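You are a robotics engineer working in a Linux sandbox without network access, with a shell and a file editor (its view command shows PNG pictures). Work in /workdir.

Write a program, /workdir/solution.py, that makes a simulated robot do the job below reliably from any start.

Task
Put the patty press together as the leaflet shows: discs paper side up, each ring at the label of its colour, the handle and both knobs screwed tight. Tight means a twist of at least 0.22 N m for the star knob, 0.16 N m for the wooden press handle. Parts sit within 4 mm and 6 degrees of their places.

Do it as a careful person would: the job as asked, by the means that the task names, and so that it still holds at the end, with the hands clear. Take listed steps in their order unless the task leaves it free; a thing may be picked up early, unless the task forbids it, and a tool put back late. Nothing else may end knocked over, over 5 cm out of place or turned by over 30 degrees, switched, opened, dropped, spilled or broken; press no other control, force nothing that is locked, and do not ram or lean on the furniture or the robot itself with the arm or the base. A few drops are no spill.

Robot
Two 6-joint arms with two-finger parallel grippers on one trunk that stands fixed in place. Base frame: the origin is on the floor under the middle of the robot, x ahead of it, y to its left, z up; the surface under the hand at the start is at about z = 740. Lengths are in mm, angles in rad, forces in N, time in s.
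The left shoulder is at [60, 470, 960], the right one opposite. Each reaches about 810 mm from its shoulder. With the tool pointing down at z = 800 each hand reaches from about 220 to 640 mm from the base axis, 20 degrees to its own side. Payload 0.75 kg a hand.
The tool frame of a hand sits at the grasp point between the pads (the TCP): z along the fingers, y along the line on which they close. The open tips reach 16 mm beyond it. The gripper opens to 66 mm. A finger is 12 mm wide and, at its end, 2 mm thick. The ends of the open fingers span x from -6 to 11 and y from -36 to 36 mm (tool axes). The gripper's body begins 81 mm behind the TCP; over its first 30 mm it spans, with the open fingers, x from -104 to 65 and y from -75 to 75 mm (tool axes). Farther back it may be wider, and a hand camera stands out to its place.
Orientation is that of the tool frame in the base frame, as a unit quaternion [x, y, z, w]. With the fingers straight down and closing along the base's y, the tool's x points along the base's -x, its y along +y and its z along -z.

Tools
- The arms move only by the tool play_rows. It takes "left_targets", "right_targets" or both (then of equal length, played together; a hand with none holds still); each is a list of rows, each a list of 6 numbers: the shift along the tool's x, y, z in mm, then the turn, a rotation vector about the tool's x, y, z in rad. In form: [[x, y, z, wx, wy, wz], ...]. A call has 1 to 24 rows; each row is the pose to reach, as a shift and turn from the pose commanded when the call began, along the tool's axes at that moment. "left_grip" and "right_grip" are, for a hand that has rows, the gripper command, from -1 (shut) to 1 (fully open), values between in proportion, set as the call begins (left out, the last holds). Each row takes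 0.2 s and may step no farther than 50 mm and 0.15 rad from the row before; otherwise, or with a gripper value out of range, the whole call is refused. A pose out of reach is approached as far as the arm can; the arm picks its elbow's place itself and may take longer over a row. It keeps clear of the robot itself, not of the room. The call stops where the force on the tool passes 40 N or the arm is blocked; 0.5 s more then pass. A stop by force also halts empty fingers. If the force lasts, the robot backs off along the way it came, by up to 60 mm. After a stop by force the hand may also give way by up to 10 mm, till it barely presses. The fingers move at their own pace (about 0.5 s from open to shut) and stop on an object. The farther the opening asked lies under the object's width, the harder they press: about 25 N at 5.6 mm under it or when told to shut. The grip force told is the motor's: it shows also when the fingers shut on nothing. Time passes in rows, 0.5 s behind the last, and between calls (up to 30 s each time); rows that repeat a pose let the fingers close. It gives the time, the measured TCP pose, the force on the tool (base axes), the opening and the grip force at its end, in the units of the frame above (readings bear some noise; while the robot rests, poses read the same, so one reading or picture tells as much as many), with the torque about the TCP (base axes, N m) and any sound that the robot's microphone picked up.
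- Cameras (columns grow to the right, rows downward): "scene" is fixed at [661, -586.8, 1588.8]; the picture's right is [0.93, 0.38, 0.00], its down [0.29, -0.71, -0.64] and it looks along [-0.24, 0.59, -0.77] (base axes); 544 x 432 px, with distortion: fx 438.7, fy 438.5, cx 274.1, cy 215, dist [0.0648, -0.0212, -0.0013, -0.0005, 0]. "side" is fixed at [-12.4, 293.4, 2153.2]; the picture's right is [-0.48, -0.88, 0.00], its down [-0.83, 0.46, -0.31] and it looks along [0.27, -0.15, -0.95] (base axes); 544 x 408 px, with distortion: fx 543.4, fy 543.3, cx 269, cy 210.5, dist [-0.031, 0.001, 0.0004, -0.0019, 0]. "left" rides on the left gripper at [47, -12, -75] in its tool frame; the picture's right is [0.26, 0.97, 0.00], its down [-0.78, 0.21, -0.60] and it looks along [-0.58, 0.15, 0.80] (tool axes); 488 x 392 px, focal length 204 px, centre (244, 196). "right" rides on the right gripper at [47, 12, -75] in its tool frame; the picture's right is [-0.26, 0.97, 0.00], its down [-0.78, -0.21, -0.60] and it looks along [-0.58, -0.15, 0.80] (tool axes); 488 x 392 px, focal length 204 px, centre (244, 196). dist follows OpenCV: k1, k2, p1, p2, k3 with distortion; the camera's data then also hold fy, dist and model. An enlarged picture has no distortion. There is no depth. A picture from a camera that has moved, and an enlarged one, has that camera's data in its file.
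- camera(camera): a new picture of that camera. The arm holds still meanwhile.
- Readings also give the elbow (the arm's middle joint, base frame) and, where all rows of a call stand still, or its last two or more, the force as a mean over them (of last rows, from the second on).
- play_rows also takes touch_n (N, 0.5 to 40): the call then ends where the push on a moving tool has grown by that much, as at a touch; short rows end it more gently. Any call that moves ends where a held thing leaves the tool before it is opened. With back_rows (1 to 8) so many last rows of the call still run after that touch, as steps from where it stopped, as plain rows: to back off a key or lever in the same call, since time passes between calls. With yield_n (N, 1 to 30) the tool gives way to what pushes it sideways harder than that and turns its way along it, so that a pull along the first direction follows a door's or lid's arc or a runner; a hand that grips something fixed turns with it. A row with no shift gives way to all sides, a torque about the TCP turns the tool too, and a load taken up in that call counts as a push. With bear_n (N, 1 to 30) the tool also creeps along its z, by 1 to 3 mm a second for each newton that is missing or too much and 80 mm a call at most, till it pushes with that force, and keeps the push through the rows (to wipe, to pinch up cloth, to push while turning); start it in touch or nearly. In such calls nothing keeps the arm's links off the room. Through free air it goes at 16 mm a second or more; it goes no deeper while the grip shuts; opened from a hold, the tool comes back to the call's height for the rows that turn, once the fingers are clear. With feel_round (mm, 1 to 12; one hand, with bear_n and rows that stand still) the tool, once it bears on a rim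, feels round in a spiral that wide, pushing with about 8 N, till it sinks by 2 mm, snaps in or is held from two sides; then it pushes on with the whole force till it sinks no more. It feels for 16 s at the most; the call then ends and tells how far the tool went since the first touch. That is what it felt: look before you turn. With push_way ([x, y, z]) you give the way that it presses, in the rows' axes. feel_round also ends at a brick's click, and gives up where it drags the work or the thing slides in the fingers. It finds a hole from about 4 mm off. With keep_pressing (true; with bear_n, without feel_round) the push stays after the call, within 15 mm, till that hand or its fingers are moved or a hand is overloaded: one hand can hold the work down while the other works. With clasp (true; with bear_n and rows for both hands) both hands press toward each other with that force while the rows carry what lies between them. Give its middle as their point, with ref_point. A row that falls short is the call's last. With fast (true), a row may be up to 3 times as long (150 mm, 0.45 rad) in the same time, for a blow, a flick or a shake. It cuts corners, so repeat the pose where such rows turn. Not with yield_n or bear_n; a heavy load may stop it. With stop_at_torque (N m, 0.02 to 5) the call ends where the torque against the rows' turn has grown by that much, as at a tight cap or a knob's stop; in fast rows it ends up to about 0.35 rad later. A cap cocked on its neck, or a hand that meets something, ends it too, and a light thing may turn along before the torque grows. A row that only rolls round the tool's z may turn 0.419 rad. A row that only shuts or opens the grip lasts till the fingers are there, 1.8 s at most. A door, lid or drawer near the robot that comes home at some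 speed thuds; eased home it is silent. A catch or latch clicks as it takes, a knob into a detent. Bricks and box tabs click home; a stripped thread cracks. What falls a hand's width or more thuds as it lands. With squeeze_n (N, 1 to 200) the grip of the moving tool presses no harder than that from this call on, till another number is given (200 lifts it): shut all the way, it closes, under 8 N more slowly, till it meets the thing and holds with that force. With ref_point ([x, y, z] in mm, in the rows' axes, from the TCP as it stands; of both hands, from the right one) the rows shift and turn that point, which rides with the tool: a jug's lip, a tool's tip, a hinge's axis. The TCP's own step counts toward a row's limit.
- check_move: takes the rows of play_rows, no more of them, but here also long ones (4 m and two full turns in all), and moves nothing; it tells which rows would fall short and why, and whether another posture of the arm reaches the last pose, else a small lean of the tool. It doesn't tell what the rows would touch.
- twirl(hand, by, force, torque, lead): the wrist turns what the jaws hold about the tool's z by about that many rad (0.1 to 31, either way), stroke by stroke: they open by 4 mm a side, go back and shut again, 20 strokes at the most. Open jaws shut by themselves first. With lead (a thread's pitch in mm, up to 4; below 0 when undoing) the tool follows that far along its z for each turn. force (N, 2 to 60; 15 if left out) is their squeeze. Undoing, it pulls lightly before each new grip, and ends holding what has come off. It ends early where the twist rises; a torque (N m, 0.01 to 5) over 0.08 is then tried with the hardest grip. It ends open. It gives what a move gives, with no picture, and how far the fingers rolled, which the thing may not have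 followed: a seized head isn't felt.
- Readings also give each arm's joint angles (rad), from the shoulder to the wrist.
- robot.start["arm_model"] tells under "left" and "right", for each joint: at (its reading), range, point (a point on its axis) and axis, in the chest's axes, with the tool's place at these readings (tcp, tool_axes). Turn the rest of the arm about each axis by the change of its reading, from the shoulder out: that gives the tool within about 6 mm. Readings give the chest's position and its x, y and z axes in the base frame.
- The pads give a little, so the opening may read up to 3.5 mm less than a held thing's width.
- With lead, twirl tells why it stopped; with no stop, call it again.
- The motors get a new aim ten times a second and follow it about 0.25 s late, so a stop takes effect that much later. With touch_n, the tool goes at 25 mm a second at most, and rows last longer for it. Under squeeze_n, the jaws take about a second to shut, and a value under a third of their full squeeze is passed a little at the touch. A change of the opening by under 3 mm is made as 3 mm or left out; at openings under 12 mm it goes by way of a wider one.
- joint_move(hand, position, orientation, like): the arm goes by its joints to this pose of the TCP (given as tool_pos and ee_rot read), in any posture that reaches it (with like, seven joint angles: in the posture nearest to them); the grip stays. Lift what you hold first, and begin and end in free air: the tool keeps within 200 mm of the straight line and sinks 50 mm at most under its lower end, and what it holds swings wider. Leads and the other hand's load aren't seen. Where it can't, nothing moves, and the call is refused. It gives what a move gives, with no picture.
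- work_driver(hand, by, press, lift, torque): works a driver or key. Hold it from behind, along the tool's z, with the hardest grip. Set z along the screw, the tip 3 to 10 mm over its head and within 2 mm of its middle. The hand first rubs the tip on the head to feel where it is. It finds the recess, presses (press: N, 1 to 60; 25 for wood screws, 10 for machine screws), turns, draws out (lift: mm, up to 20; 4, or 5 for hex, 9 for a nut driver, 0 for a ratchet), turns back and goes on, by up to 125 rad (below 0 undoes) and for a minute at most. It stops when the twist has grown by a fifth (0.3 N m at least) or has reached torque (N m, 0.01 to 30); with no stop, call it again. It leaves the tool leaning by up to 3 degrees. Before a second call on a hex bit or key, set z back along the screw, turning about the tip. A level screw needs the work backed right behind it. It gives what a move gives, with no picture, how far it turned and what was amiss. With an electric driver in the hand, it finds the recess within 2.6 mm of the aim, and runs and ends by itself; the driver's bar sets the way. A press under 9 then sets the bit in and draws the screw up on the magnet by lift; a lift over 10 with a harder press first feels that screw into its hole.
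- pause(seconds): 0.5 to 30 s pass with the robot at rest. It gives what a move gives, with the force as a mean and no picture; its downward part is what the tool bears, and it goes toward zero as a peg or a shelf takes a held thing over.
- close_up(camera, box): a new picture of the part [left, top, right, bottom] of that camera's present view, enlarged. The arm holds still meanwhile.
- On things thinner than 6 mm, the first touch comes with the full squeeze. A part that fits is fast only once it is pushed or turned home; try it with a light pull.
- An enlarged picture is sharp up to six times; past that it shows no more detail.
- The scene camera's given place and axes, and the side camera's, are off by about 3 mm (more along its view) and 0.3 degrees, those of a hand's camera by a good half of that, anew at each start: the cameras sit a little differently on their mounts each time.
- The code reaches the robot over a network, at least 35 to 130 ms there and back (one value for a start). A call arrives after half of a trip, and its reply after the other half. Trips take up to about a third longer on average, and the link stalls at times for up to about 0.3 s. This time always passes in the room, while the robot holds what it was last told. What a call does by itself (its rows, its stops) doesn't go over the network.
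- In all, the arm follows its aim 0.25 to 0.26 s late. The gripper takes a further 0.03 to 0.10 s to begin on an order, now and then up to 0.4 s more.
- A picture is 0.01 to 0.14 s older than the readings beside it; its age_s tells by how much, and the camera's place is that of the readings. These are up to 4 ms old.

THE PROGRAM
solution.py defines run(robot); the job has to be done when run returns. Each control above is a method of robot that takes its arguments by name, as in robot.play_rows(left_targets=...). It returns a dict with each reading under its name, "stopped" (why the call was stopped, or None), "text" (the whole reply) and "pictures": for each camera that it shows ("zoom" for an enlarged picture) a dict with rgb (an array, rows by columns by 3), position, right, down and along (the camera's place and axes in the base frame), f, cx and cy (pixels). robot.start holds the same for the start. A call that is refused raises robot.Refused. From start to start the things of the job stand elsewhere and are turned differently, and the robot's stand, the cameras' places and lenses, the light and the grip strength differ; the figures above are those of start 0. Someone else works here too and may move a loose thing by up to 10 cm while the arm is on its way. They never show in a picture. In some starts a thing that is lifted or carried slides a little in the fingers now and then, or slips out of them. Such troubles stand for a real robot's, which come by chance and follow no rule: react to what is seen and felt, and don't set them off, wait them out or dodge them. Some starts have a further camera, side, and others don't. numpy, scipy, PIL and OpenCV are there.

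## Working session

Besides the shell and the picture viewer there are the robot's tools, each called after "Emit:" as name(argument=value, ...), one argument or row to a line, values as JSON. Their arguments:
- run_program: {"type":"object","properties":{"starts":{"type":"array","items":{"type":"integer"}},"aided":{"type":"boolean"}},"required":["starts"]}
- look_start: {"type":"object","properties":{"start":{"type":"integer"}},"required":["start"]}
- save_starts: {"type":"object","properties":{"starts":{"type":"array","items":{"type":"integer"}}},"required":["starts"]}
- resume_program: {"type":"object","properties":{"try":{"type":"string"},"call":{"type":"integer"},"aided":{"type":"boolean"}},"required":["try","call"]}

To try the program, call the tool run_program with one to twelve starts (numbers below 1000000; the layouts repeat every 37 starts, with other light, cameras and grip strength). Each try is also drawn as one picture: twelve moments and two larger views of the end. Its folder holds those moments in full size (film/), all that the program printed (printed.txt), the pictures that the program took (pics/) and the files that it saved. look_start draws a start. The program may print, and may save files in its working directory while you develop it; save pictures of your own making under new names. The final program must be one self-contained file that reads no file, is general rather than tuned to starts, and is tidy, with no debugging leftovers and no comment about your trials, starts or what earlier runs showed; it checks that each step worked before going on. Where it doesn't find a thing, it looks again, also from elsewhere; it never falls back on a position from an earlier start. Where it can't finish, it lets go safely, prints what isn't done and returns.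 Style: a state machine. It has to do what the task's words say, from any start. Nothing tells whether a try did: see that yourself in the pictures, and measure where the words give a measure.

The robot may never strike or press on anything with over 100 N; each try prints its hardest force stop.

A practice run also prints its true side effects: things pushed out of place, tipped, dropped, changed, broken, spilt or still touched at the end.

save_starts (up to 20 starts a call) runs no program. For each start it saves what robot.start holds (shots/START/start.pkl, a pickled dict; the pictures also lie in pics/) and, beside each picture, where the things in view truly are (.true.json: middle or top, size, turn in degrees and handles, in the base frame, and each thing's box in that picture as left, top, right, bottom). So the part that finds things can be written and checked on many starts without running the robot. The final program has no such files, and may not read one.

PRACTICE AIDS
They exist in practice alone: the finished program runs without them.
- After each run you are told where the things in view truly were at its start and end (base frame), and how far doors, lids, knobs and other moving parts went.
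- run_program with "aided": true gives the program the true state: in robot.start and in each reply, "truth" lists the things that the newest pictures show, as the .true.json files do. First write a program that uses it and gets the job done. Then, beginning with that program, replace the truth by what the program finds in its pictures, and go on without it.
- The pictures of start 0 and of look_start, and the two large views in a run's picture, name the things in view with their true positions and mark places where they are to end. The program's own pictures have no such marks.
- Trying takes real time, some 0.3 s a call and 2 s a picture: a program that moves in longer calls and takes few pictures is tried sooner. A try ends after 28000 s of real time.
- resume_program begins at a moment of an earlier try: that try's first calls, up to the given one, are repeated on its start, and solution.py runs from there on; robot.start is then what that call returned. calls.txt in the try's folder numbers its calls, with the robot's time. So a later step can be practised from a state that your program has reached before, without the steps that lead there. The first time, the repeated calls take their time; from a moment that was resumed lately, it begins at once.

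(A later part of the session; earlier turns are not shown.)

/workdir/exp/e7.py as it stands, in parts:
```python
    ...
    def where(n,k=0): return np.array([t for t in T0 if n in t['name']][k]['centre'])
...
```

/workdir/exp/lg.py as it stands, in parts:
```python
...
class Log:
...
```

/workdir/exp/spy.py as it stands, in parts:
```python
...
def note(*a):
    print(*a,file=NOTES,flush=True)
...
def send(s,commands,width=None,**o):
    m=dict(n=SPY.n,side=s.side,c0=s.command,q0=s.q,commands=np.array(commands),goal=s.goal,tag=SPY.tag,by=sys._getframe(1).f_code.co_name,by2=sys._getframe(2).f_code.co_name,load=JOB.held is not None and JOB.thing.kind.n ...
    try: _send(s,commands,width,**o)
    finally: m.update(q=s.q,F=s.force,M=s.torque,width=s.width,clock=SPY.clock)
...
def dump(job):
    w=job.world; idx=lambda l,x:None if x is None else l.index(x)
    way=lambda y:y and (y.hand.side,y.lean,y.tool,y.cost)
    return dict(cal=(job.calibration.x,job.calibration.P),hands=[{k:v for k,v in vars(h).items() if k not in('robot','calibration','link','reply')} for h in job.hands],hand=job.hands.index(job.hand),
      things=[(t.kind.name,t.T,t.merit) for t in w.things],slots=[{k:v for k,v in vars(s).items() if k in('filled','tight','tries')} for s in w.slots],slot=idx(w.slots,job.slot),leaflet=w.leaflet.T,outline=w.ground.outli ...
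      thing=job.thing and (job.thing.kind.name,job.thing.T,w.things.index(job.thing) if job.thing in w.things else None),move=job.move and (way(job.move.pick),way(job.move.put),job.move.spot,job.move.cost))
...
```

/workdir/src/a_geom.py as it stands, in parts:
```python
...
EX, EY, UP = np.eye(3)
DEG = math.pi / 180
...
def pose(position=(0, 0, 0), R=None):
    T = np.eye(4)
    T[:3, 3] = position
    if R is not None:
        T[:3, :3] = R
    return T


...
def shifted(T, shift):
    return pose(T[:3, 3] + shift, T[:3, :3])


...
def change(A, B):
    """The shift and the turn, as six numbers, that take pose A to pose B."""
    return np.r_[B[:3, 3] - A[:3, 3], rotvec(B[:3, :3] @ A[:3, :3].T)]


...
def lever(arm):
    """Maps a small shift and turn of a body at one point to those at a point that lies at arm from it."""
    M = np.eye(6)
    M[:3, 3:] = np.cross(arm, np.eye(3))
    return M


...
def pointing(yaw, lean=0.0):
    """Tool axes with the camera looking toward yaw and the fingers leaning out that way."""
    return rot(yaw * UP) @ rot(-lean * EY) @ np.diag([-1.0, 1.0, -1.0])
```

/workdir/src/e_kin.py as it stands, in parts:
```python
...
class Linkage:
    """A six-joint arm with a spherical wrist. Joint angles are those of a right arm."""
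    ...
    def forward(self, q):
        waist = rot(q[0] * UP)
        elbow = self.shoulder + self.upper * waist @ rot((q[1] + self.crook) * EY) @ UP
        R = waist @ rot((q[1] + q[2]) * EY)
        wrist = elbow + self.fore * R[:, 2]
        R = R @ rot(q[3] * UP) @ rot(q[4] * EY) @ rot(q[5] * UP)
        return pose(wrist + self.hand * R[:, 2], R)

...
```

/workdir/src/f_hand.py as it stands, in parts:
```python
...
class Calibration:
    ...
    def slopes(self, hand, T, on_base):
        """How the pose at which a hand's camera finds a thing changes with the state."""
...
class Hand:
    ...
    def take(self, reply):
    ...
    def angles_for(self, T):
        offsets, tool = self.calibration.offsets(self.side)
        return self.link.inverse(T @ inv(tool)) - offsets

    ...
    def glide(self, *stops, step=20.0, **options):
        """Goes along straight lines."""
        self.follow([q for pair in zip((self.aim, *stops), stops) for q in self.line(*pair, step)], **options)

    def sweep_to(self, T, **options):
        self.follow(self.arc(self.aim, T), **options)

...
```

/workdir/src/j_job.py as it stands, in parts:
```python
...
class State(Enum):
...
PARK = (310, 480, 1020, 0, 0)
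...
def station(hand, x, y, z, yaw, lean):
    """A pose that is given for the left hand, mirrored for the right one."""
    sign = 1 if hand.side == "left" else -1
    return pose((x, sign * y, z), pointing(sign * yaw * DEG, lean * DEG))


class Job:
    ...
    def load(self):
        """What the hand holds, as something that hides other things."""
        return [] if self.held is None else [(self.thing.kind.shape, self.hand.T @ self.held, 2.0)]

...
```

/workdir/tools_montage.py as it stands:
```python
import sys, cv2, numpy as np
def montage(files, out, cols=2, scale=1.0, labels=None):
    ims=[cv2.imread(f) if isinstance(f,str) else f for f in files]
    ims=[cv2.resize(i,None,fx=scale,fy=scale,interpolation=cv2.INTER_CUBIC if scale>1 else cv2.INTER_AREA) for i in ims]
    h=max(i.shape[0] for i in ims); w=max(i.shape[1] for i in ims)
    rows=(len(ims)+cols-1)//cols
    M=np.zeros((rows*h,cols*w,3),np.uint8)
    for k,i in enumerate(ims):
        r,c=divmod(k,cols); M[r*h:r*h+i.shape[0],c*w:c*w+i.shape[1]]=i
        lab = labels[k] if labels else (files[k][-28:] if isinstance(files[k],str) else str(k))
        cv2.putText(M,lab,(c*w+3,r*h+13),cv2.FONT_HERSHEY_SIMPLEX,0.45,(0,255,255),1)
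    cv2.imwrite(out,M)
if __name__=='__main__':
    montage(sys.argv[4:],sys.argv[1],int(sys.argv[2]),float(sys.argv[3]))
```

```bash
cd /workdir && cat dev.py | head -40; cat > exp/e11.py <<'E'

def survey(s):
    h=s.hands[1]; f=lambda v:' '.join('%6.1f'%x for x in v)
    def jm(c):
        T=h.link.forward(c); r=SPY.joint_move(hand='left',position=T[:3,3].tolist(),orientation=Rotation.from_matrix(T[:3,:3]).as_quat().tolist()); h.take(r); h.command=c
    def wig(a): return lambda c:h.send([c+(0,0,0,0,0,a),c,c])
    def two(c): h.send([c+(0,0,0,0,0,.02),c-(0,0,0,0,0,.02),c,c])
    modes=dict(jm=jm,plain=lambda c:h.send([c,c,c]),w04=wig(.04),w02=wig(.02),two=two,touch=lambda c:h.send([c,c,c],touch_n=30))
    for P in [pose((400,120,880),pointing(-.6,16*DEG)),pose((400,-20,880),pointing(-1,35*DEG))]:
        for name,go in modes.items():
            h.sweep_to(shifted(P,40*UP)); h.glide(shifted(P,15*UP),step=10); lag=h.lag.copy(); note(name,'c-q',f((h.command-h.q)*1e3))
            for k in range(1,11):
                T=shifted(P,(15-1.5*k)*UP); h.goal=h.angles_for(T); t=SPY.clock; before=h.T
                try: go(h.goal+lag)
                except SPY.Refused as e: note('refused',e); break
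                note('  c-q',f((h.command-h.q)*1e3),'| step',f(change(before,h.T)[:3]),'| miss',f(change(T,h.T)[:3]),'t %.1f'%(SPY.clock-t))
    return State.END
Job.survey=survey
E
./mk spy exp/e11.py
```

```text
"""development helpers: loads the sources into one namespace"""
import glob, json, pickle, sys, os
for _f in sorted(glob.glob('/workdir/src/[a-y]_*.py')): exec(compile(open(_f).read(),_f,'exec'))
from tools_montage import montage
np.set_printoptions(precision=2, suppress=True, linewidth=200)
def loadpic(f):
    j=json.load(open(f.replace('.png','.json'))); j['rgb']=cv2.imread(f)[:,:,::-1].copy(); return j
def draw(p,items,scale=2,gamma=0.8,crop=None):
    im=(255*(p.rgb/255.)**gamma).astype(np.uint8)[:,:,::-1].copy()
    im=cv2.resize(im,None,fx=scale,fy=scale,interpolation=cv2.INTER_CUBIC)
    cs,_=cv2.findContours(p.covered,cv2.RETR_LIST,cv2.CHAIN_APPROX_SIMPLE)
    cv2.polylines(im,[((c+.5)*scale).astype(np.int32) for c in cs],True,(255,0,255),1)
    allp=[]
    for it in items:
        o=Outline(p,it[0],it[1],it[2] if len(it)>2 else ())
        if not len(o.local): continue
        off,w=o.candidates(2.0); ok=(w*np.exp(-.5*(off/.6)**2)).max(1)>0.08
        for u,g in zip(o.pixels,ok): cv2.circle(im,tuple(((u+.5)*scale*16-8).astype(int)),14,(0,255,0) if g else (0,0,255),-1,cv2.LINE_AA,4)
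        allp.append(o.pixels)
    if crop and allp:
        c=(np.vstack(allp).mean(0)*scale).astype(int); c=np.clip(c,crop//2,np.array(im.shape[1::-1])-crop//2)
        im=im[c[1]-crop//2:c[1]+crop//2,c[0]-crop//2:c[0]+crop//2].copy()
    return im
def tool_of(r,h): return pose(r[h+'_tool_pos'],Rotation.from_quat(r[h+'_ee_rot']).as_matrix())
```

Emit:
run_program(
  starts=[0],
)

```text
start 0: the program ran to its end; ended at 180 s after 144 calls; force stops 0; side effects: none; picture: runs/017_start0/film.png
truly, at the start (base frame, mm): patty press base middle [478.0, -7.0, 797.0], turned -85.0 degrees; lifter disc middle [325.0, 203.0, 744.0], turned -91.0 degrees; red mould ring middle [529.0, 443.0, 753.0], turned 151.0 degrees; press follower middle [515.0, 260.0, 758.0], turned 180.0 degrees; lifter disc middle [315.0, 286.0, 744.0], turned 29.0 degrees; yellow mould ring middle [403.0, 228.0, 753.0], turned 83.0 degrees; press follower middle [648.0, 298.0, 758.0], turned -125.0 degrees; lifter disc middle [338.0, 406.0, 744.0], turned 63.0 degrees; green mould ring middle [529.0, 334.0, 753.0], turned -94.0 degrees; press follower middle [628.0, 393.0, 758.0], turned 13.0 degrees; press bar middle [329.0, 2.0, 752.0], turned -89.0 degrees; stop sleeve middle [382.0, -221.0, 763.0], turned -53.0 degrees; press spring middle [507.0, -224.0, 755.0], turned 157.0 degrees; stop sleeve middle [383.0, -112.0, 763.0], turned 24.0 degrees; press spring middle [274.0, -159.0, 755.0], turned 51.0 degrees; star knob middle [317.0, -226.0, 752.0], turned -45.0 degrees
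truly, at the end (base frame, mm): patty press base middle [478.0, -7.0, 797.0], turned -85.0 degrees; lifter disc middle [325.0, 203.0, 744.0], turned -91.0 degrees; red mould ring middle [529.0, 443.0, 753.0], turned 151.0 degrees; press follower middle [515.0, 260.0, 758.0], turned 180.0 degrees; lifter disc middle [315.0, 286.0, 744.0], turned 29.0 degrees; yellow mould ring middle [403.0, 228.0, 753.0], turned 83.0 degrees; press follower middle [648.0, 298.0, 758.0], turned -125.0 degrees; lifter disc middle [338.0, 406.0, 744.0], turned 63.0 degrees; green mould ring middle [529.0, 334.0, 753.0], turned -94.0 degrees; press follower middle [628.0, 393.0, 758.0], turned 13.0 degrees; press bar middle [329.0, 2.0, 752.0], turned -89.0 degrees; stop sleeve middle [382.0, -221.0, 763.0], turned -53.0 degrees; press spring middle [507.0, -224.0, 755.0], turned 157.0 degrees; stop sleeve middle [383.0, -112.0, 763.0], turned 24.0 degrees; press spring middle [274.0, -159.0, 755.0], turned 51.0 degrees; star knob middle [317.0, -226.0, 752.0], turned -45.0 degrees
calls 144 cpu 1 done 0
```

```bash
cd /workdir && cat runs/017_start0/notes.txt | cut -c1-130
```

```text
jm c-q   -0.7    3.5   11.0   -1.4   -5.4   -1.4
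  c-q   -0.9   -7.7    1.4    3.8   -4.3   -4.8 | step   -3.1    2.3  -10.0 | miss   -3.1    1.5   -9.3 t 0.9
  c-q   -1.0   -5.9    3.1    4.1   -8.6   -5.3 | step   -0.1    0.2   -0.3 | miss   -3.2    1.7   -8.1 t 0.8
  c-q   -0.9   -5.4    1.5    4.5   -9.6   -5.8 | step   -0.5    0.5   -1.8 | miss   -3.8    2.2   -8.4 t 0.9
  c-q   -1.1   -7.2    2.7    4.8  -10.4   -6.2 | step    0.1   -0.0   -2.0 | miss   -3.7    2.1   -8.9 t 0.8
  c-q   -1.0   -6.7    4.5    5.1  -11.4   -6.7 | step    0.2   -0.4   -0.7 | miss   -3.4    1.7   -8.2 t 0.9
  c-q   -1.1   -6.2    4.0    5.5  -10.3   -7.1 | step    0.0   -0.0   -1.3 | miss   -3.4    1.7   -8.0 t 0.8
  c-q   -1.1   -6.3    2.0    5.7   -8.0   -7.7 | step   -0.2    0.2   -2.1 | miss   -3.6    1.9   -8.6 t 0.9
  c-q   -1.4   -5.4    1.9    6.0   -9.8   -8.2 | step   -0.1    0.3   -1.2 | miss   -3.8    2.2   -8.3 t 0.8
  c-q   -1.1   -7.9    3.7    6.5  -10.0   -8.7 | step    0.1   -0.4   -2.2 | miss   -3.7    1.8   -8.9 t 0.8
  c-q   -1.2   -5.4    0.8    6.8   -9.1   -9.1 | step   -0.4    0.4   -1.1 | miss   -4.1    2.3   -8.6 t 0.9
plain c-q   -1.2   -5.6    3.6    5.5   -9.3   -8.4
  c-q   -0.9   -6.2    1.9    5.8   -9.7   -8.8 | step   -0.6    0.4   -2.3 | miss   -3.8    1.9   -8.7 t 1.3
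  c-q   -0.9   -6.1    2.6    6.2   -8.8   -9.3 | step    0.2   -0.3   -1.2 | miss   -3.6    1.6   -8.3 t 1.2
  c-q   -0.9   -7.0    1.5    6.4   -7.7   -7.8 | step   -0.2    0.2   -2.2 | miss   -3.8    1.8   -9.1 t 1.3
  c-q   -0.8   -7.2    1.3    6.8   -6.9   -8.3 | step   -0.1   -0.1   -1.6 | miss   -3.9    1.7   -9.2 t 1.3
  c-q   -1.2   -5.1    0.1    7.0   -7.2   -8.8 | step   -0.1    0.3   -0.9 | miss   -4.0    2.0   -8.6 t 1.2
  c-q   -1.1   -5.7    2.1    7.4   -8.4   -7.2 | step    0.2   -0.4   -1.2 | miss   -3.8    1.7   -8.3 t 1.2
  c-q   -1.1   -3.6    0.2    7.6   -7.4   -7.8 | step   -0.3    0.2   -1.1 | miss   -4.1    1.9   -7.9 t 1.3
  c-q   -1.2   -2.7   -1.4    8.0   -6.2   -8.3 | step   -0.1    0.2   -1.5 | miss   -4.2    2.1   -7.8 t 1.3
  c-q   -1.3   -3.4   -0.9    8.3   -8.9   -8.6 | step   -0.3    0.3   -1.8 | miss   -4.5    2.4   -8.2 t 1.2
  c-q   -1.2   -3.3    0.7    6.7   -9.2   -7.3 | step    0.5   -0.2   -0.9 | miss   -4.0    2.2   -7.6 t 1.2
w04 c-q   -0.9   -3.1    0.0    1.4   -9.1   -4.5
  c-q   -1.1   -6.5    2.1    1.7   -8.5   -4.9 | step    0.4   -0.4   -2.5 | miss   -3.1    2.2   -8.7 t 1.4
  c-q   -1.0   -6.1   -0.8    2.1   -5.4   -2.3 | step   -0.3    0.2   -2.0 | miss   -3.5    2.3   -9.2 t 1.2
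  c-q   -1.1   -6.9   -0.5    0.3   -7.8   -7.9 | step   -0.0    0.6   -1.9 | miss   -3.5    2.9   -9.6 t 1.4
  c-q   -1.0   -6.9    1.3    2.8  -10.0  -13.2 | step   -0.2   -0.4   -1.1 | miss   -3.8    2.5   -9.2 t 1.3
  c-q   -1.2  -10.2    2.6    0.9   -9.5   -1.8 | step    0.4    0.1   -2.6 | miss   -3.3    2.6  -10.3 t 1.2
  c-q   -1.1   -7.8    3.4    0.4   -6.9   -2.2 | step    0.7   -0.7    0.1 | miss   -2.7    1.9   -8.7 t 1.2
  c-q   -1.3   -5.9   -3.2    1.5   -1.6   -0.9 | step   -0.8    0.7   -2.4 | miss   -3.5    2.6   -9.6 t 1.3
  c-q   -1.0   -5.2   -2.8    1.9   -4.6   -6.3 | step   -0.4    0.2   -1.2 | miss   -3.9    2.8   -9.3 t 1.2
  c-q   -1.2   -6.1   -0.9    1.4   -8.7   -5.7 | step   -0.0    0.3   -1.5 | miss   -3.9    3.1   -9.3 t 1.2
  c-q   -0.9   -7.2    1.0    2.9  -11.0  -11.1 | step   -0.2   -0.2   -1.6 | miss   -4.1    2.9   -9.5 t 1.3
w02 c-q   -1.1   -3.3   -0.3   -1.7   -5.3    4.5
  c-q   -1.0   -4.8    1.0    5.7   -8.5  -10.0 | step   -1.1   -0.5   -2.1 | miss   -3.8    1.9   -8.2 t 1.2
  c-q   -0.8   -6.0    0.6    2.1  -11.0  -10.4 | step   -0.1    0.9   -2.3 | miss   -3.9    2.8   -9.0 t 1.2
  c-q   -0.9   -5.8   -2.2    2.4  -10.0  -10.9 | step   -0.5    0.5   -2.3 | miss   -4.4    3.3   -9.8 t 1.3
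  c-q   -0.9   -5.2   -0.3    0.8   -7.3   -4.3 | step    1.0   -0.7   -0.5 | miss   -3.5    2.6   -8.7 t 1.4
  c-q   -1.0   -5.5    1.5    3.1   -6.5   -6.8 | step    0.2   -0.7   -1.0 | miss   -3.2    1.9   -8.2 t 1.2
  c-q   -1.3   -6.3    3.6    1.3  -10.6   -5.3 | step    0.2    0.4   -1.4 | miss   -3.0    2.3   -8.1 t 1.3
  c-q   -1.2   -6.6    4.6    1.6  -12.6   -9.7 | step   -0.1    0.1   -1.5 | miss   -3.1    2.3   -8.1 t 1.2
  c-q   -1.2   -6.4   -1.5    2.0   -5.0   -6.2 | step   -0.5    0.3   -2.9 | miss   -3.7    2.7   -9.5 t 1.2
  c-q   -1.3   -4.2   -1.3    1.3   -9.9   -5.7 | step   -0.3    0.7   -0.6 | miss   -4.0    3.4   -8.6 t 1.3
  c-q   -1.0   -5.6   -0.6    2.6   -6.2   -6.2 | step    0.2   -0.8   -1.8 | miss   -3.7    2.5   -8.9 t 1.2
two c-q   -0.6   -3.4    5.9    1.7  -16.0    0.6
  c-q    0.3   -6.8    5.6   -5.4  -13.7    9.2 | step    0.5    0.3   -3.0 | miss   -2.7    2.4   -7.9 t 1.4
  c-q    0.4   -7.0    2.2    2.0   -8.8   -3.4 | step   -1.1   -0.6   -2.5 | miss   -3.7    1.7   -8.9 t 1.4
  c-q    0.2   -7.3    5.0   -2.9  -12.0    3.1 | step    0.8    0.3   -0.9 | miss   -2.9    2.1   -8.2 t 1.5
  c-q    0.1   -6.0   -0.0    0.5   -9.0    0.7 | step   -1.0    0.4   -2.3 | miss   -4.0    2.5   -9.1 t 1.4
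  c-q    0.3   -6.1    1.7    0.9   -9.5    0.3 | step    0.2   -0.4   -1.0 | miss   -3.8    2.1   -8.6 t 1.5
  c-q   -0.5   -5.1    2.6   -3.6  -10.2    4.7 | step    0.9    0.6   -0.7 | miss   -2.8    2.6   -7.8 t 1.4
  c-q   -0.8   -3.9   -0.0    1.7   -5.5   -4.8 | step   -0.5   -0.5   -1.6 | miss   -3.3    2.1   -7.9 t 1.4
  c-q   -0.7   -4.5    1.2    4.1   -7.8   -5.2 | step   -0.4   -0.2   -1.5 | miss   -3.7    2.0   -7.9 t 1.4
  c-q   -0.9   -6.0    0.8   -0.6   -8.9    3.2 | step    0.3    0.9   -2.3 | miss   -3.4    2.9   -8.8 t 1.5
  c-q   -0.9   -4.1    2.7    2.7  -12.9   -4.2 | step   -0.3   -0.3   -0.2 | miss   -3.7    2.6   -7.5 t 1.4
touch c-q   -0.7   -4.8    7.5    5.5  -15.9   -8.4
  c-q   -0.8   -4.8    7.8    5.7  -15.6   -7.0 | step    0.1   -0.1   -1.4 | miss   -3.2    1.3   -6.4 t 1.2
  c-q   -1.0   -4.9    7.7    4.1  -15.8   -7.4 | step    0.2    0.3   -1.5 | miss   -3.0    1.6   -6.5 t 1.3
  c-q   -0.8   -3.7    6.4    4.5  -16.5   -7.8 | step   -0.4    0.3   -1.4 | miss   -3.4    1.9   -6.3 t 1.2
  c-q   -1.0   -1.6    4.5    4.7  -16.3   -4.4 | step   -0.3    0.4   -1.1 | miss   -3.7    2.3   -6.0 t 1.2
  c-q   -1.1   -3.9    5.9    4.9  -18.0   -4.9 | step   -0.0    0.1   -2.2 | miss   -3.7    2.3   -6.7 t 1.3
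  c-q   -0.7   -4.2    6.7    3.5  -15.5   -4.3 | step    0.5   -0.6   -1.2 | miss   -3.2    1.8   -6.4 t 1.2
  c-q   -0.9   -1.8    5.5    3.8  -15.8   -4.6 | step   -0.2    0.2   -0.7 | miss   -3.4    2.0   -5.7 t 1.3
  c-q   -1.0   -3.6    7.0    4.1  -17.2   -5.2 | step    0.1   -0.0   -2.0 | miss   -3.3    2.0   -6.2 t 1.2
  c-q   -1.2   -2.1    4.8    4.3  -15.6   -5.7 | step   -0.2    0.3   -1.4 | miss   -3.5    2.3   -6.0 t 1.2
  c-q   -1.3   -3.1    5.8    4.5  -16.1   -4.3 | step    0.1   -0.1   -1.7 | miss   -3.4    2.2   -6.2 t 1.3
jm c-q   -3.5   -0.4    1.2    2.8  -12.5   -6.9
  c-q   -3.1   -6.2   -2.8    2.4   -3.6   -6.6 | step   -0.1    0.1   -5.5 | miss   -2.8    3.0  -11.7 t 0.8
  c-q   -3.5   -4.9   -3.2    2.0   -4.5   -6.2 | step    0.1    0.3   -1.0 | miss   -2.7    3.3  -11.2 t 0.8
  c-q   -3.3   -6.6   -3.0    1.8   -4.0   -5.8 | step   -0.1   -0.0   -2.3 | miss   -2.8    3.3  -12.1 t 0.8
  c-q   -3.4   -6.1   -3.3    1.4   -2.8   -3.4 | step    0.1   -0.0   -1.2 | miss   -2.7    3.2  -11.8 t 0.9
  c-q   -3.2   -5.7   -3.6    1.0   -5.0   -3.0 | step   -0.3    0.3   -1.6 | miss   -3.0    3.5  -11.9 t 1.0
  c-q   -3.0   -7.4   -2.0    0.8   -3.7   -2.6 | step    0.2   -0.5   -1.7 | miss   -2.8    3.0  -12.1 t 0.8
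  c-q   -3.2   -5.4   -4.3    2.4   -2.3   -4.2 | step   -0.2    0.3   -1.0 | miss   -3.0    3.3  -11.6 t 0.9
  c-q   -3.0   -6.5   -3.2    2.1   -4.3   -3.8 | step   -0.1    0.1   -2.0 | miss   -3.1    3.4  -12.1 t 0.8
  c-q   -3.1   -5.2   -2.6    1.7   -5.5   -3.4 | step    0.1   -0.0   -0.6 | miss   -3.0    3.3  -11.2 t 0.9
  c-q   -3.0   -6.7   -2.8    1.3   -4.7   -3.0 | step   -0.0    0.1   -2.4 | miss   -3.1    3.4  -12.1 t 0.8
plain c-q   -1.6   -8.4   -1.5    0.8   -8.7   -2.9
  c-q   -1.2   -8.2    0.1    0.5   -9.5   -2.5 | step    0.0   -0.4   -0.8 | miss   -3.8    2.6  -12.5 t 1.2
  c-q   -1.3   -6.8   -1.4    2.1   -7.6   -4.2 | step   -0.1    0.0   -1.0 | miss   -3.9    2.6  -12.0 t 1.2
  c-q   -1.3   -6.9   -3.1    1.8   -6.0   -3.8 | step   -0.1    0.3   -2.0 | miss   -4.0    2.9  -12.5 t 1.3
  c-q   -1.1   -6.5   -3.6    1.5   -4.9   -3.4 | step   -0.0   -0.1   -1.3 | miss   -4.1    2.8  -12.3 t 1.2
  c-q   -1.5   -5.9   -3.9    3.0   -5.1   -5.0 | step   -0.0    0.1   -1.3 | miss   -4.1    3.0  -12.2 t 1.3
  c-q   -1.8   -8.4   -3.1    2.6   -7.4   -4.6 | step   -0.0    0.4   -2.9 | miss   -4.1    3.4  -13.5 t 1.2
  c-q   -1.7   -6.4   -1.8    2.3   -9.2   -4.2 | step    0.1   -0.2   -0.0 | miss   -4.0    3.2  -12.1 t 1.2
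  c-q   -1.4   -5.9   -0.8    2.0  -11.2   -3.7 | step   -0.1   -0.1   -1.0 | miss   -4.2    3.1  -11.6 t 1.3
  c-q   -1.3   -5.2   -3.1    2.5   -7.9   -3.5 | step   -0.1    0.1   -1.6 | miss   -4.3    3.2  -11.7 t 1.2
  c-q   -1.4   -4.0   -4.6    2.3   -6.7   -4.9 | step   -0.1    0.2   -1.2 | miss   -4.4    3.3  -11.4 t 1.2
w04 c-q   -1.2   -1.3  -10.1   -6.3   -1.6    8.9
  c-q    0.5   -4.4   -8.4   -1.5   -2.3    0.5 | step   -1.2   -1.0   -2.7 | miss   -5.0    3.1  -12.7 t 1.3
  c-q    0.7   -8.3   -7.0   -9.9   -7.5    4.8 | step    0.1    1.1   -3.9 | miss   -5.0    4.1  -15.1 t 1.2
  c-q    0.6   -7.1   -6.4    4.7   -3.1   -7.9 | step   -0.5   -1.6   -0.0 | miss   -5.5    2.5  -13.6 t 1.2
  c-q    0.6   -5.9   -6.4   -3.7   -2.9    1.5 | step    0.7    0.4   -0.8 | miss   -4.8    2.9  -12.8 t 1.3
  c-q    0.3   -4.4   -8.9    4.1    0.4  -10.0 | step   -0.5   -0.2   -1.2 | miss   -5.3    2.7  -12.5 t 1.2
  c-q    0.5   -5.1   -7.5    0.7   -0.5   -7.7 | step    0.3   -0.0   -1.5 | miss   -5.0    2.7  -12.5 t 1.2
  c-q    0.2   -4.8   -8.7    0.3   -0.1   -7.3 | step   -0.0    0.4   -1.7 | miss   -5.0    3.0  -12.7 t 1.3
  c-q    0.5   -5.8   -7.8   -2.0   -1.2   -5.8 | step    0.0    0.1   -1.9 | miss   -5.0    3.1  -13.1 t 1.2
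  c-q    0.4   -3.5   -9.9   -4.3   -0.7    1.7 | step   -0.0    0.5   -0.9 | miss   -5.0    3.6  -12.5 t 1.2
  c-q   -0.1   -1.7  -10.3   -7.9    0.1    8.0 | step    0.6    0.3   -0.5 | miss   -4.4    3.9  -11.4 t 1.3
w02 c-q   -0.0   -2.2   -5.9    5.9   -6.5   -7.0
  c-q   -0.3   -4.1   -8.2    7.5   -3.3  -11.7 | step   -0.2    0.3   -3.2 | miss   -5.4    2.9  -12.5 t 1.3
  c-q   -0.4   -4.8   -8.3    5.2   -2.5  -14.3 | step    0.3    0.2   -1.8 | miss   -5.2    3.0  -12.9 t 1.2
  c-q   -0.5   -3.2  -12.2   -2.1   -4.0   -0.8 | step   -0.2    1.5   -2.2 | miss   -5.3    4.6  -13.6 t 1.3
  c-q   -0.5   -2.3  -13.8    1.5    1.9   -1.5 | step    0.1   -0.6   -0.9 | miss   -5.2    4.0  -13.0 t 1.2
  c-q   -0.6   -4.1  -12.1    4.3   -3.8   -4.9 | step   -0.6    0.3   -2.5 | miss   -5.8    4.3  -14.0 t 1.2
  c-q   -0.2   -5.4  -11.1    1.0   -1.9   -0.6 | step    0.4   -0.3   -1.7 | miss   -5.5    4.0  -14.2 t 1.3
  c-q   -0.3   -4.3   -9.2    0.6   -2.5   -2.2 | step    0.4   -0.4   -0.1 | miss   -5.1    3.6  -12.8 t 1.3
  c-q   -0.3   -4.6   -9.7   -3.8   -2.2    1.2 | step    0.2    0.4   -1.9 | miss   -4.8    4.0  -13.2 t 1.2
  c-q   -0.6   -2.8  -11.6    4.8    0.9   -5.4 | step   -0.4   -0.4   -0.7 | miss   -5.3    3.6  -12.5 t 1.3
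  c-q   -0.4   -3.8  -10.5    1.3   -4.9   -1.1 | step   -0.4    0.7   -2.3 | miss   -5.6    4.3  -13.3 t 1.2
two c-q   -0.3    0.4  -13.7   -1.1    0.1   -2.0
  c-q   -0.0   -0.3  -15.3   -6.3    1.7   11.5 | step    0.1    0.5   -2.4 | miss   -5.0    4.4  -12.5 t 1.4
  c-q   -0.5   -3.2  -13.4    4.2   -0.1   -4.3 | step   -0.6   -0.5   -2.6 | miss   -5.6    4.0  -13.5 t 1.5
  c-q   -0.3   -4.3  -12.4   -0.0   -1.3   -0.8 | step    0.2    0.2   -2.0 | miss   -5.4    4.2  -14.0 t 1.4
  c-q   -0.2   -2.5  -13.4   -0.4    2.2    5.6 | step    0.2   -0.3   -0.4 | miss   -5.2    3.9  -12.9 t 1.4
  c-q   -0.6   -4.0  -12.3    6.1    0.1  -10.1 | step   -0.4   -0.1   -2.2 | miss   -5.6    3.7  -13.6 t 1.5
  c-q   -0.3   -3.0  -14.3   -3.0    5.5    4.4 | step    0.8    0.2   -1.1 | miss   -4.8    3.9  -13.2 t 1.4
  c-q   -0.7   -2.4  -14.1    0.5   -0.4   -2.2 | step   -0.6    0.6   -1.7 | miss   -5.4    4.6  -13.3 t 1.4
  c-q   -0.5   -0.1  -16.9   10.1    4.6  -11.8 | step   -0.7   -0.7   -0.6 | miss   -6.1    3.9  -12.4 t 1.5
  c-q   -0.3   -2.5  -14.9    3.0   -2.7   -5.3 | step   -0.1    1.0   -3.0 | miss   -6.2    4.9  -14.0 t 1.4
  c-q   -0.8   -2.9  -13.4    1.3   -6.5   -3.0 | step    0.2    0.4   -1.6 | miss   -6.1    5.3  -14.0 t 1.4
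touch c-q   -0.8   -2.2  -11.2   -1.2    0.4    2.0
  c-q   -0.4   -2.4  -10.2   -1.5   -0.8    2.4 | step   -0.1   -0.1   -1.4 | miss   -4.7    3.5  -12.0 t 1.2
  c-q   -0.6   -2.2  -10.3   -1.9   -0.5    2.7 | step    0.1    0.1   -1.4 | miss   -4.5    3.6  -11.9 t 1.3
  c-q   -0.6   -2.1  -10.2   -2.1   -1.0    1.2 | step   -0.0    0.1   -1.5 | miss   -4.6    3.7  -11.9 t 1.2
  c-q   -0.8   -2.4  -10.1   -2.5   -0.6    1.6 | step    0.1    0.0   -1.6 | miss   -4.4    3.7  -11.9 t 1.2
  c-q   -0.6   -2.3  -14.4   -0.8    2.1    0.0 | step   -0.7    0.6   -2.7 | miss   -5.1    4.3  -13.2 t 1.3
  c-q   -0.7    0.0  -14.6   -1.1    1.5    0.4 | step    0.1    0.1   -0.3 | miss   -5.1    4.3  -11.9 t 1.2
  c-q   -0.7   -0.8  -13.2   -1.5    1.6    0.8 | step    0.2   -0.2   -1.4 | miss   -4.8    4.1  -11.9 t 1.3
  c-q   -1.0   -0.6  -12.4   -0.0   -1.0    1.1 | step   -0.1    0.2   -1.4 | miss   -5.0    4.2  -11.7 t 1.2
  c-q   -0.9    0.3  -12.5   -0.4   -0.6    1.5 | step    0.1   -0.1   -1.0 | miss   -4.9    4.2  -11.2 t 1.2
  c-q   -0.9    2.0  -18.6   -0.7    2.4    1.9 | step   -0.7    1.1   -2.4 | miss   -5.6    5.2  -12.1 t 1.3
```

```bash
cd /workdir && cat > exp/e12.py <<'E'

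def survey(s):
    rng=np.random.default_rng(int(abs(SPY.start['left_tool_pos'][0]*10))); D=[]
    for h in s.hands: h.sweep_to(station(h,*PARK))
    for h in s.hands:
        def jm(c):
            T=h.link.forward(c); r=SPY.joint_move(hand=h.side,position=T[:3,3].tolist(),orientation=Rotation.from_matrix(T[:3,:3]).as_quat().tolist(),like=list(h.reply[h.side+'_joint angles'])); q0,c0=h.q,h.command; h.take(r); h.command=h.goal=c
            D.append((h.side,c0,q0,c,h.q,h.force,h.torque))
        for P in [(300,330,900,-20,0),(400,200,900,-40,0),(400,60,900,-55,20),(380,-60,900,-60,40),(330,300,900,-30,-30),(620,470,900,0,20),(350,150,900,40,30),(350,150,900,-120,30)]:
            T=station(h,*P); h.sweep_to(shifted(T,60*UP)); q=h.angles_for(T); jm(q); D.pop()
            for k in range(10):
                jm(q+rng.uniform(-1,1,6)*[.02,.03,.03,.04,.04,.04])
            h.sweep_to(shifted(T,90*UP))
        h.sweep_to(station(h,*PARK))
    pickle.dump(D,open('D.pkl','wb'))
    return State.END
Job.survey=survey
E
./mk spy exp/e12.py
```

```text
(no output)
```

Emit:
run_program(
  starts=[0,1],
)

```text
start 0: the program ran to its end; ended at 267 s after 214 calls; force stops 0; side effects: none; picture: runs/018_start0/film.png
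truly, at the start (base frame, mm): patty press base middle [478.0, -7.0, 797.0], turned -85.0 degrees; lifter disc middle [325.0, 203.0, 744.0], turned -91.0 degrees; red mould ring middle [529.0, 443.0, 753.0], turned 151.0 degrees; press follower middle [515.0, 260.0, 758.0], turned 180.0 degrees; lifter disc middle [315.0, 286.0, 744.0], turned 29.0 degrees; yellow mould ring middle [403.0, 228.0, 753.0], turned 83.0 degrees; press follower middle [648.0, 298.0, 758.0], turned -125.0 degrees; lifter disc middle [338.0, 406.0, 744.0], turned 63.0 degrees; green mould ring middle [529.0, 334.0, 753.0], turned -94.0 degrees; press follower middle [628.0, 393.0, 758.0], turned 13.0 degrees; press bar middle [329.0, 2.0, 752.0], turned -89.0 degrees; stop sleeve middle [382.0, -221.0, 763.0], turned -53.0 degrees; press spring middle [507.0, -224.0, 755.0], turned 157.0 degrees; stop sleeve middle [383.0, -112.0, 763.0], turned 24.0 degrees; press spring middle [274.0, -159.0, 755.0], turned 51.0 degrees; star knob middle [317.0, -226.0, 752.0], turned -45.0 degrees
truly, at the end (base frame, mm): patty press base middle [478.0, -7.0, 797.0], turned -85.0 degrees; lifter disc middle [325.0, 203.0, 744.0], turned -91.0 degrees; red mould ring middle [529.0, 443.0, 753.0], turned 151.0 degrees; press follower middle [515.0, 260.0, 758.0], turned 180.0 degrees; lifter disc middle [315.0, 286.0, 744.0], turned 29.0 degrees; yellow mould ring middle [403.0, 228.0, 753.0], turned 83.0 degrees; press follower middle [648.0, 298.0, 758.0], turned -125.0 degrees; lifter disc middle [338.0, 406.0, 744.0], turned 63.0 degrees; green mould ring middle [529.0, 334.0, 753.0], turned -94.0 degrees; press follower middle [628.0, 393.0, 758.0], turned 13.0 degrees; press bar middle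 [329.0, 2.0, 752.0], turned -89.0 degrees; stop sleeve middle [382.0, -221.0, 763.0], turned -53.0 degrees; press spring middle [507.0, -224.0, 755.0], turned 157.0 degrees; stop sleeve middle [383.0, -112.0, 763.0], turned 24.0 degrees; press spring middle [274.0, -159.0, 755.0], turned 51.0 degrees; star knob middle [317.0, -226.0, 752.0], turned -45.0 degrees
calls 214 cpu 1 done 0

start 1: the program ran to its end; ended at 266 s after 214 calls; force stops 0; side effects: none; picture: runs/018_start1/film.png
truly, at the start (base frame, mm): patty press base middle [433.0, -48.0, 797.0], turned -89.0 degrees; lifter disc middle [304.0, 190.0, 744.0], turned -111.0 degrees; red mould ring middle [603.0, 313.0, 753.0], turned -167.0 degrees; press follower middle [635.0, 199.0, 758.0], turned 55.0 degrees; lifter disc middle [295.0, 278.0, 744.0], turned -64.0 degrees; yellow mould ring middle [428.0, 179.0, 753.0], turned -92.0 degrees; press follower middle [471.0, 264.0, 758.0], turned -177.0 degrees; lifter disc middle [314.0, 358.0, 744.0], turned -96.0 degrees; green mould ring middle [390.0, 297.0, 753.0], turned -85.0 degrees; press follower middle [504.0, 187.0, 758.0], turned 179.0 degrees; press bar middle [290.0, -50.0, 752.0], turned -90.0 degrees; stop sleeve middle [399.0, -288.0, 763.0], turned -157.0 degrees; press spring middle [661.0, -403.0, 755.0], turned -9.0 degrees; stop sleeve middle [457.0, -285.0, 763.0], turned -16.0 degrees; press spring middle [344.0, -95.0, 755.0], turned -146.0 degrees; star knob middle [321.0, -296.0, 752.0], turned -75.0 degrees
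truly, at the end (base frame, mm): patty press base middle [433.0, -48.0, 797.0], turned -89.0 degrees; lifter disc middle [304.0, 190.0, 744.0], turned -111.0 degrees; red mould ring middle [603.0, 313.0, 753.0], turned -167.0 degrees; press follower middle [635.0, 199.0, 758.0], turned 55.0 degrees; lifter disc middle [295.0, 278.0, 744.0], turned -64.0 degrees; yellow mould ring middle [428.0, 179.0, 753.0], turned -92.0 degrees; press follower middle [471.0, 264.0, 758.0], turned -177.0 degrees; lifter disc middle [314.0, 358.0, 744.0], turned -96.0 degrees; green mould ring middle [390.0, 297.0, 753.0], turned -85.0 degrees; press follower middle [504.0, 187.0, 758.0], turned 179.0 degrees; press bar middle [290.0, -50.0, 752.0], turned -90.0 degrees; stop sleeve middle [399.0, -288.0, 763.0], turned -157.0 degrees; press spring middle [661.0, -403.0, 755.0], turned -9.0 degrees; stop sleeve middle [457.0, -285.0, 763.0], turned -16.0 degrees; press spring middle [344.0, -95.0, 755.0], turned -146.0 degrees; star knob middle [321.0, -296.0, 752.0], turned -75.0 degrees
calls 214 cpu 1 done 0
```

```bash
cd /workdir && cat > exp/t35.py <<'E'
from lg import *
np.set_printoptions(precision=1,suppress=True,linewidth=220,sign=' ')
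for run in ('018_start0','018_start1'):
    D=pickle.load(open(f'runs/{run}/D.pkl','rb'))
    for side in ('right','left'):
        d=[x for x in D if x[0]==side]; q0,c,q=[np.array([x[k] for x in d]) for k in (2,3,4)]
        lag=(c-q)*1e3; dq=(q-q0)*1e3
        print(run,side)
        for g in range(8):
            sl=slice(10*g,10*g+10); out=[]
            for j in range(6):
                m=lambda s:(lambda v:'%5.1f(%.1f)'%(v.mean(),v.std()) if len(v) else '   --     ')(lag[sl,j][s*dq[sl,j]>2])
                out.append(m(-1)+m(1))
            print('%5.2f %5.2f %4.2f'%(q[sl,1].mean(),q[sl,2].mean(),q[sl,4].mean()),'|'.join(out))
E
PYTHONPATH=exp ./py exp/t35.py
```

```text
Traceback (most recent call last):
  File "/workdir/exp/t35.py", line 1, in <module>
    from lg import *
  File "/workdir/exp/lg.py", line 1, in <module>
    from dev import *
  File "/workdir/dev.py", line 3, in <module>
    for _f in sorted(glob.glob('/workdir/src/[a-y]_*.py')): exec(compile(open(_f).read(),_f,'exec'))
                                                            ~~~~^^^^^^^^^^^^^^^^^^^^^^^^^^^^^^^^^^^^
  File "/workdir/src/a_geom.py", line 6, in <module>
    import cv2
ModuleNotFoundError: No module named 'cv2'
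```

```bash
cd /workdir && cat py; ./py exp/t35.py
```

```text
#!/bin/bash
PYTHONPATH=/workdir:/workdir/exp:$PYTHONPATH exec python3 "$@"
018_start0 right
-0.11  2.26 0.99  -1.2(1.0)  2.5(2.6)|-20.2(0.9) -3.2(0.8)|-13.3(1.2)  0.5(0.0)| -4.7(2.7)  3.8(2.4)| -2.9(1.6)  1.2(0.9)|  1.1(1.4)  2.1(4.6)
 0.37  1.64 1.15  -3.9(1.0)  1.0(0.6)|-30.7(0.2) -4.2(1.3)|-15.7(1.3)  1.4(1.9)| -2.0(3.5)  3.7(1.3)| -3.7(2.9)  2.8(2.3)| -2.3(2.4)  0.6(2.4)
 0.49  1.51 0.84  -1.6(0.0)  2.6(0.9)|   --      -4.7(1.6)|-17.6(2.7) -0.2(3.1)| -2.7(1.9)  3.3(3.0)| -4.2(4.4)  2.4(4.0)| -3.9(1.3)  4.8(3.0)
 0.62  1.41 0.45  -1.1(0.7)  1.1(1.1)|-38.9(1.0) -6.2(1.5)|-14.5(5.1) -3.3(5.8)| -4.1(8.1)  2.1(2.9)| -6.6(4.4) -0.9(1.6)| -2.7(6.6)  8.8(3.7)
 0.37  1.74 1.58  -2.5(0.6)  1.7(0.9)|-30.6(0.0) -4.6(1.3)|-12.1(0.8)  0.0(4.8)| -3.4(1.7)  3.5(1.9)| -2.5(3.8)  6.4(1.1)| -2.1(2.3)  3.7(2.3)
 0.58  1.35 0.89  -1.8(1.3)  1.7(1.4)|-38.5(2.1) -7.1(1.0)|-16.3(3.5) -2.7(3.5)| -2.1(3.4)  3.0(1.4)| -5.1(5.2)  1.9(2.9)| -1.6(1.6)  3.9(1.2)
 0.42  1.64 1.24  -1.4(1.8)  2.5(1.9)|-29.8(0.0) -4.9(1.0)|-12.8(1.6) -2.8(7.7)|-11.7(0.8) -0.6(2.5)| -3.5(3.8)  6.7(2.9)| -2.0(1.7)  4.3(1.4)
 0.35  1.78 1.09  -1.9(0.6)  1.4(1.3)|-30.8(1.0) -3.4(1.1)|-14.6(2.6)  2.9(1.1)|  0.2(2.1)  9.6(1.5)| -3.0(3.8)  3.0(1.6)| -3.9(2.1)  0.0(1.2)
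018_start0 left
-0.10  2.26 0.99  -4.4(2.4)  2.5(0.6)|-17.4(0.4) -1.6(1.2)|-13.0(0.8)  1.1(1.1)| -3.8(1.3)  4.1(4.0)| -6.3(3.6)  2.6(2.2)| -0.5(0.4) -1.3(3.1)
 0.37  1.64 1.16  -3.8(1.9)  4.1(0.5)|-30.8(0.4) -5.7(0.2)|-11.6(1.1) -0.7(1.9)| -5.2(2.0)  3.6(3.0)| -6.4(2.2)  2.6(2.8)| -3.6(2.9)  1.4(2.2)
 0.48  1.50 0.83  -3.2(2.2)  2.9(0.0)|-33.0(0.0) -6.1(1.3)|-13.5(2.2)  0.1(2.1)| -3.4(4.6)  3.2(2.2)| -6.6(2.7)  1.4(0.4)| -3.1(2.1)  5.0(3.1)
 0.61  1.40 0.47  -1.9(1.3)  1.1(1.1)|-37.4(1.6) -6.0(0.5)|-14.4(3.1) -2.9(7.2)|  0.1(4.1) -1.9(2.7)| -7.5(2.9)  0.2(4.9)| -7.2(5.0)  4.2(3.8)
 0.37  1.74 1.56  -2.8(0.9)  2.4(0.5)|-28.1(0.7) -4.3(1.2)|-11.0(0.0)  1.0(1.9)| -4.0(1.4)  4.1(1.4)| -3.9(2.6)  4.7(1.8)| -4.6(3.2)  4.0(2.7)
 0.58  1.35 0.90  -3.2(0.8)  2.9(1.0)|-35.5(0.4) -7.5(1.5)|-12.1(2.2) -3.6(1.1)| -4.1(3.1)  3.1(1.8)| -5.1(4.0)  0.6(4.2)| -1.4(1.7)  3.0(2.4)
 0.43  1.66 1.25  -2.6(0.5)  1.7(1.3)|-23.9(8.7) -3.8(2.1)|-13.9(1.7) -1.6(1.1)| -0.0(1.2)  8.0(1.5)| -1.6(2.7)  4.4(2.5)| -4.1(2.1)  0.2(3.1)
 0.35  1.78 1.08  -3.2(0.7)  2.0(1.7)|-27.9(1.7) -3.9(0.8)| -9.2(1.8) -1.5(2.0)| -7.4(3.2)  0.9(3.0)| -7.6(2.8)  6.0(2.6)| -6.7(4.5)  2.4(4.3)
018_start1 right
-0.10  2.27 0.99  -2.5(1.0)  4.0(1.7)|-18.2(2.6) -2.3(2.2)|-14.2(2.2)  0.2(1.9)| -3.4(2.7)  4.6(0.9)| -5.9(2.2)  5.2(2.2)| -2.4(2.2)  5.3(3.5)
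 0.37  1.64 1.16  -0.4(1.3)  1.8(0.5)|-27.2(8.2) -5.0(0.3)|-12.9(1.7) -2.5(2.6)| -3.4(1.9)  5.8(2.2)| -6.6(3.0)  5.9(3.8)| -4.6(3.8)  2.5(2.1)
 0.48  1.51 0.83  -0.7(0.9)  0.6(1.1)|-35.7(3.1) -5.2(1.1)|-13.8(1.7) -0.3(2.1)|  0.2(4.1)  3.3(4.1)| -7.5(5.9)  2.4(4.0)| -4.6(5.1)  4.1(3.4)
 0.61  1.41 0.44  -0.0(2.4) -0.1(1.2)|-37.2(0.9) -5.7(0.8)|-14.1(0.8) -2.2(1.9)| -3.3(7.7)  1.5(4.0)| -8.9(3.5) -1.3(4.1)| -0.6(6.1)  3.2(7.6)
 0.37  1.74 1.59  -2.1(1.3)  1.8(0.4)|-31.6(0.1) -3.9(1.1)|-11.5(1.6) -1.9(3.4)| -2.7(1.5)  5.7(0.5)| -2.7(2.9)  5.6(2.1)| -2.6(1.5)  2.8(2.1)
 0.57  1.35 0.90  -1.5(1.2)  1.5(0.6)|-36.6(0.1) -5.1(1.8)|-12.0(4.3)  0.8(4.8)| -5.5(4.3)  2.8(3.3)| -8.7(5.4)  2.5(4.3)|  0.2(4.6)  5.8(4.5)
 0.43  1.66 1.25  -1.6(0.2)  3.5(1.3)|-32.7(0.0) -4.7(1.4)|-11.2(2.1) -1.6(0.7)| -7.8(3.2) -1.0(3.0)| -4.1(4.7)  7.1(3.4)| -2.5(3.3)  6.5(0.8)
 0.36  1.78 1.09  -2.2(1.4)  1.5(0.7)|-31.7(0.0) -3.9(0.6)|-12.0(3.6) -0.2(1.8)| -0.4(1.3) 10.4(3.0)| -5.3(2.6)  4.5(2.5)| -3.7(3.9)  1.9(2.5)
018_start1 left
-0.09  2.27 0.99  -1.4(1.2)  3.8(2.2)|-20.4(1.2) -0.8(0.7)|-12.0(1.5) -0.0(1.4)| -2.6(3.4)  2.5(2.3)| -5.3(2.5)  2.5(2.3)| -2.1(2.8)  3.4(4.2)
 0.37  1.64 1.16  -1.4(1.0)  2.7(2.1)|-31.7(0.2) -7.6(8.2)|-14.5(1.4)  2.4(1.4)| -6.0(3.4)  3.7(2.8)| -4.1(2.0)  3.0(4.4)| -2.7(3.5)  2.4(2.2)
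 0.48  1.50 0.83  -2.2(1.7)  1.6(1.4)|-36.6(1.0) -5.0(0.2)|-13.4(1.1) -0.9(1.4)| -2.5(2.3)  3.9(3.1)| -8.4(1.9)  4.2(0.6)| -4.9(3.7)  1.7(3.7)
 0.62  1.41 0.45  -1.3(0.7)  2.0(1.1)|-38.7(0.3) -6.2(0.5)|-12.0(2.7) -1.5(0.8)| -1.1(6.7)  4.9(4.5)| -9.0(1.5)  2.3(2.3)| -6.8(2.9)  0.2(7.9)
 0.36  1.74 1.57  -3.3(1.2)  3.0(0.5)|-29.0(0.0) -5.6(2.1)|-10.9(2.2)  1.0(1.1)| -2.7(2.3)  4.5(2.3)| -3.3(2.4)  4.2(3.3)| -5.4(2.5)  2.4(1.9)
 0.57  1.35 0.90  -0.8(1.0)  0.4(0.8)|-38.9(0.8) -9.5(4.6)| -9.7(2.1) -1.4(0.8)| -3.4(2.3)  5.3(3.4)|-11.6(3.4) -0.6(3.2)| -3.2(4.6)  1.0(3.8)
 0.43  1.65 1.24  -2.6(0.5)  2.0(0.9)|-28.9(3.8) -4.9(1.0)|-12.9(1.1)  2.3(0.8)|  0.8(3.0)  6.7(0.9)| -5.5(1.2)  5.6(1.4)| -4.0(1.8)  2.6(1.6)
 0.35  1.78 1.08  -1.8(1.0)  2.6(2.2)|-29.1(0.1) -3.7(1.1)|-12.1(3.5) -1.7(0.4)| -4.0(5.2) -3.4(1.6)| -1.5(6.6)  3.6(1.9)| -4.6(1.7)  5.4(5.5)
```

```bash
cd /workdir && cat > exp/t36.py <<'E'
from lg import *
np.set_printoptions(precision=4,suppress=True,linewidth=220,sign=' ')
R=[]
for run in ('018_start0','018_start1'):
    D=pickle.load(open(f'runs/{run}/D.pkl','rb')); L=Log(run)
    for x in D:
        k=Linkage(L.d['start'],x[0]); T=k.forward(x[4]); J=k.slopes(x[4]); R.append((x[3]-x[4],x[4]-x[2],J[2],(lever(-130*T[:3,2])@J)[2],x[3]-x[1],J))
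lag,dq,g,g2,dc,J=[np.array(v) for v in zip(*R)]
res=np.zeros_like(lag)
for j in range(6):
    ok=np.abs(dq[:,j])>.003; s=np.sign(dq[:,j])
    for nm,G in (('tcp',g),('com',g2)):
        A=np.c_[np.ones(len(s)),G[:,j],s,s*np.abs(G[:,j])]; x=np.linalg.lstsq(A[ok],lag[ok,j]*1e3,rcond=1e-6)[0]; r=lag[:,j]*1e3-A@x; print(j+1,nm,ok.sum(),x,r[ok].std().round(2), G[:,j].min().round(),G[:,j].max().round())
    res[:,j]=np.where(ok,r,np.nan)
ok=np.isfinite(res[:,2:]).all(1); print(ok.sum()); print(np.corrcoef(np.c_[res[ok,2:],dc[ok]].T)[:4].round(2))
E
./py exp/t36.py
```

```text
1 tcp 234 [-0.0378  0.      1.9864  0.    ] 1.59 -0.0 0.0
1 com 234 [-0.0378  0.      1.9864  0.    ] 1.59 -0.0 0.0
2 tcp 152 [-4.0035  0.0308  4.4454  0.0194] 2.57 -625.0 -263.0
2 com 152 [ 1.75    0.0449  1.3478  0.0272] 2.28 -540.0 -270.0
3 tcp 229 [-4.1451  0.009   6.8336 -0.0019] 2.9 -404.0 -143.0
3 com 229 [-0.8582  0.0216  7.876  -0.0058] 2.9 -319.0 -214.0
4 tcp 294 [ 0.1462  0.0539  3.1675  0.0083] 3.46 -89.0 92.0
4 com 294 [ 0.1461  0.1542  3.1675  0.0238] 3.46 -31.0 32.0
5 tcp 281 [-0.9793  0.0249  4.4553 -0.003 ] 3.58 -131.0 111.0
5 com 281 [-0.9793  0.0713  4.4551 -0.0087] 3.58 -46.0 39.0
6 tcp 280 [-0.1006  0.      3.0514  0.    ] 3.93 -0.0 0.0
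6 com 280 [-0.1006  0.      3.0514  0.    ] 3.93 -0.0 0.0
161
[[ 1.   -0.03 -0.6  -0.09 -0.03 -0.15  0.18 -0.08 -0.23 -0.22]
 [-0.03  1.   -0.22 -0.68 -0.04 -0.19 -0.05  0.28 -0.06 -0.1 ]
 [-0.6  -0.22  1.    0.23  0.09  0.15  0.27 -0.09  0.34  0.07]
 [-0.09 -0.68  0.23  1.    0.02  0.14  0.06 -0.12  0.06  0.14]]
```

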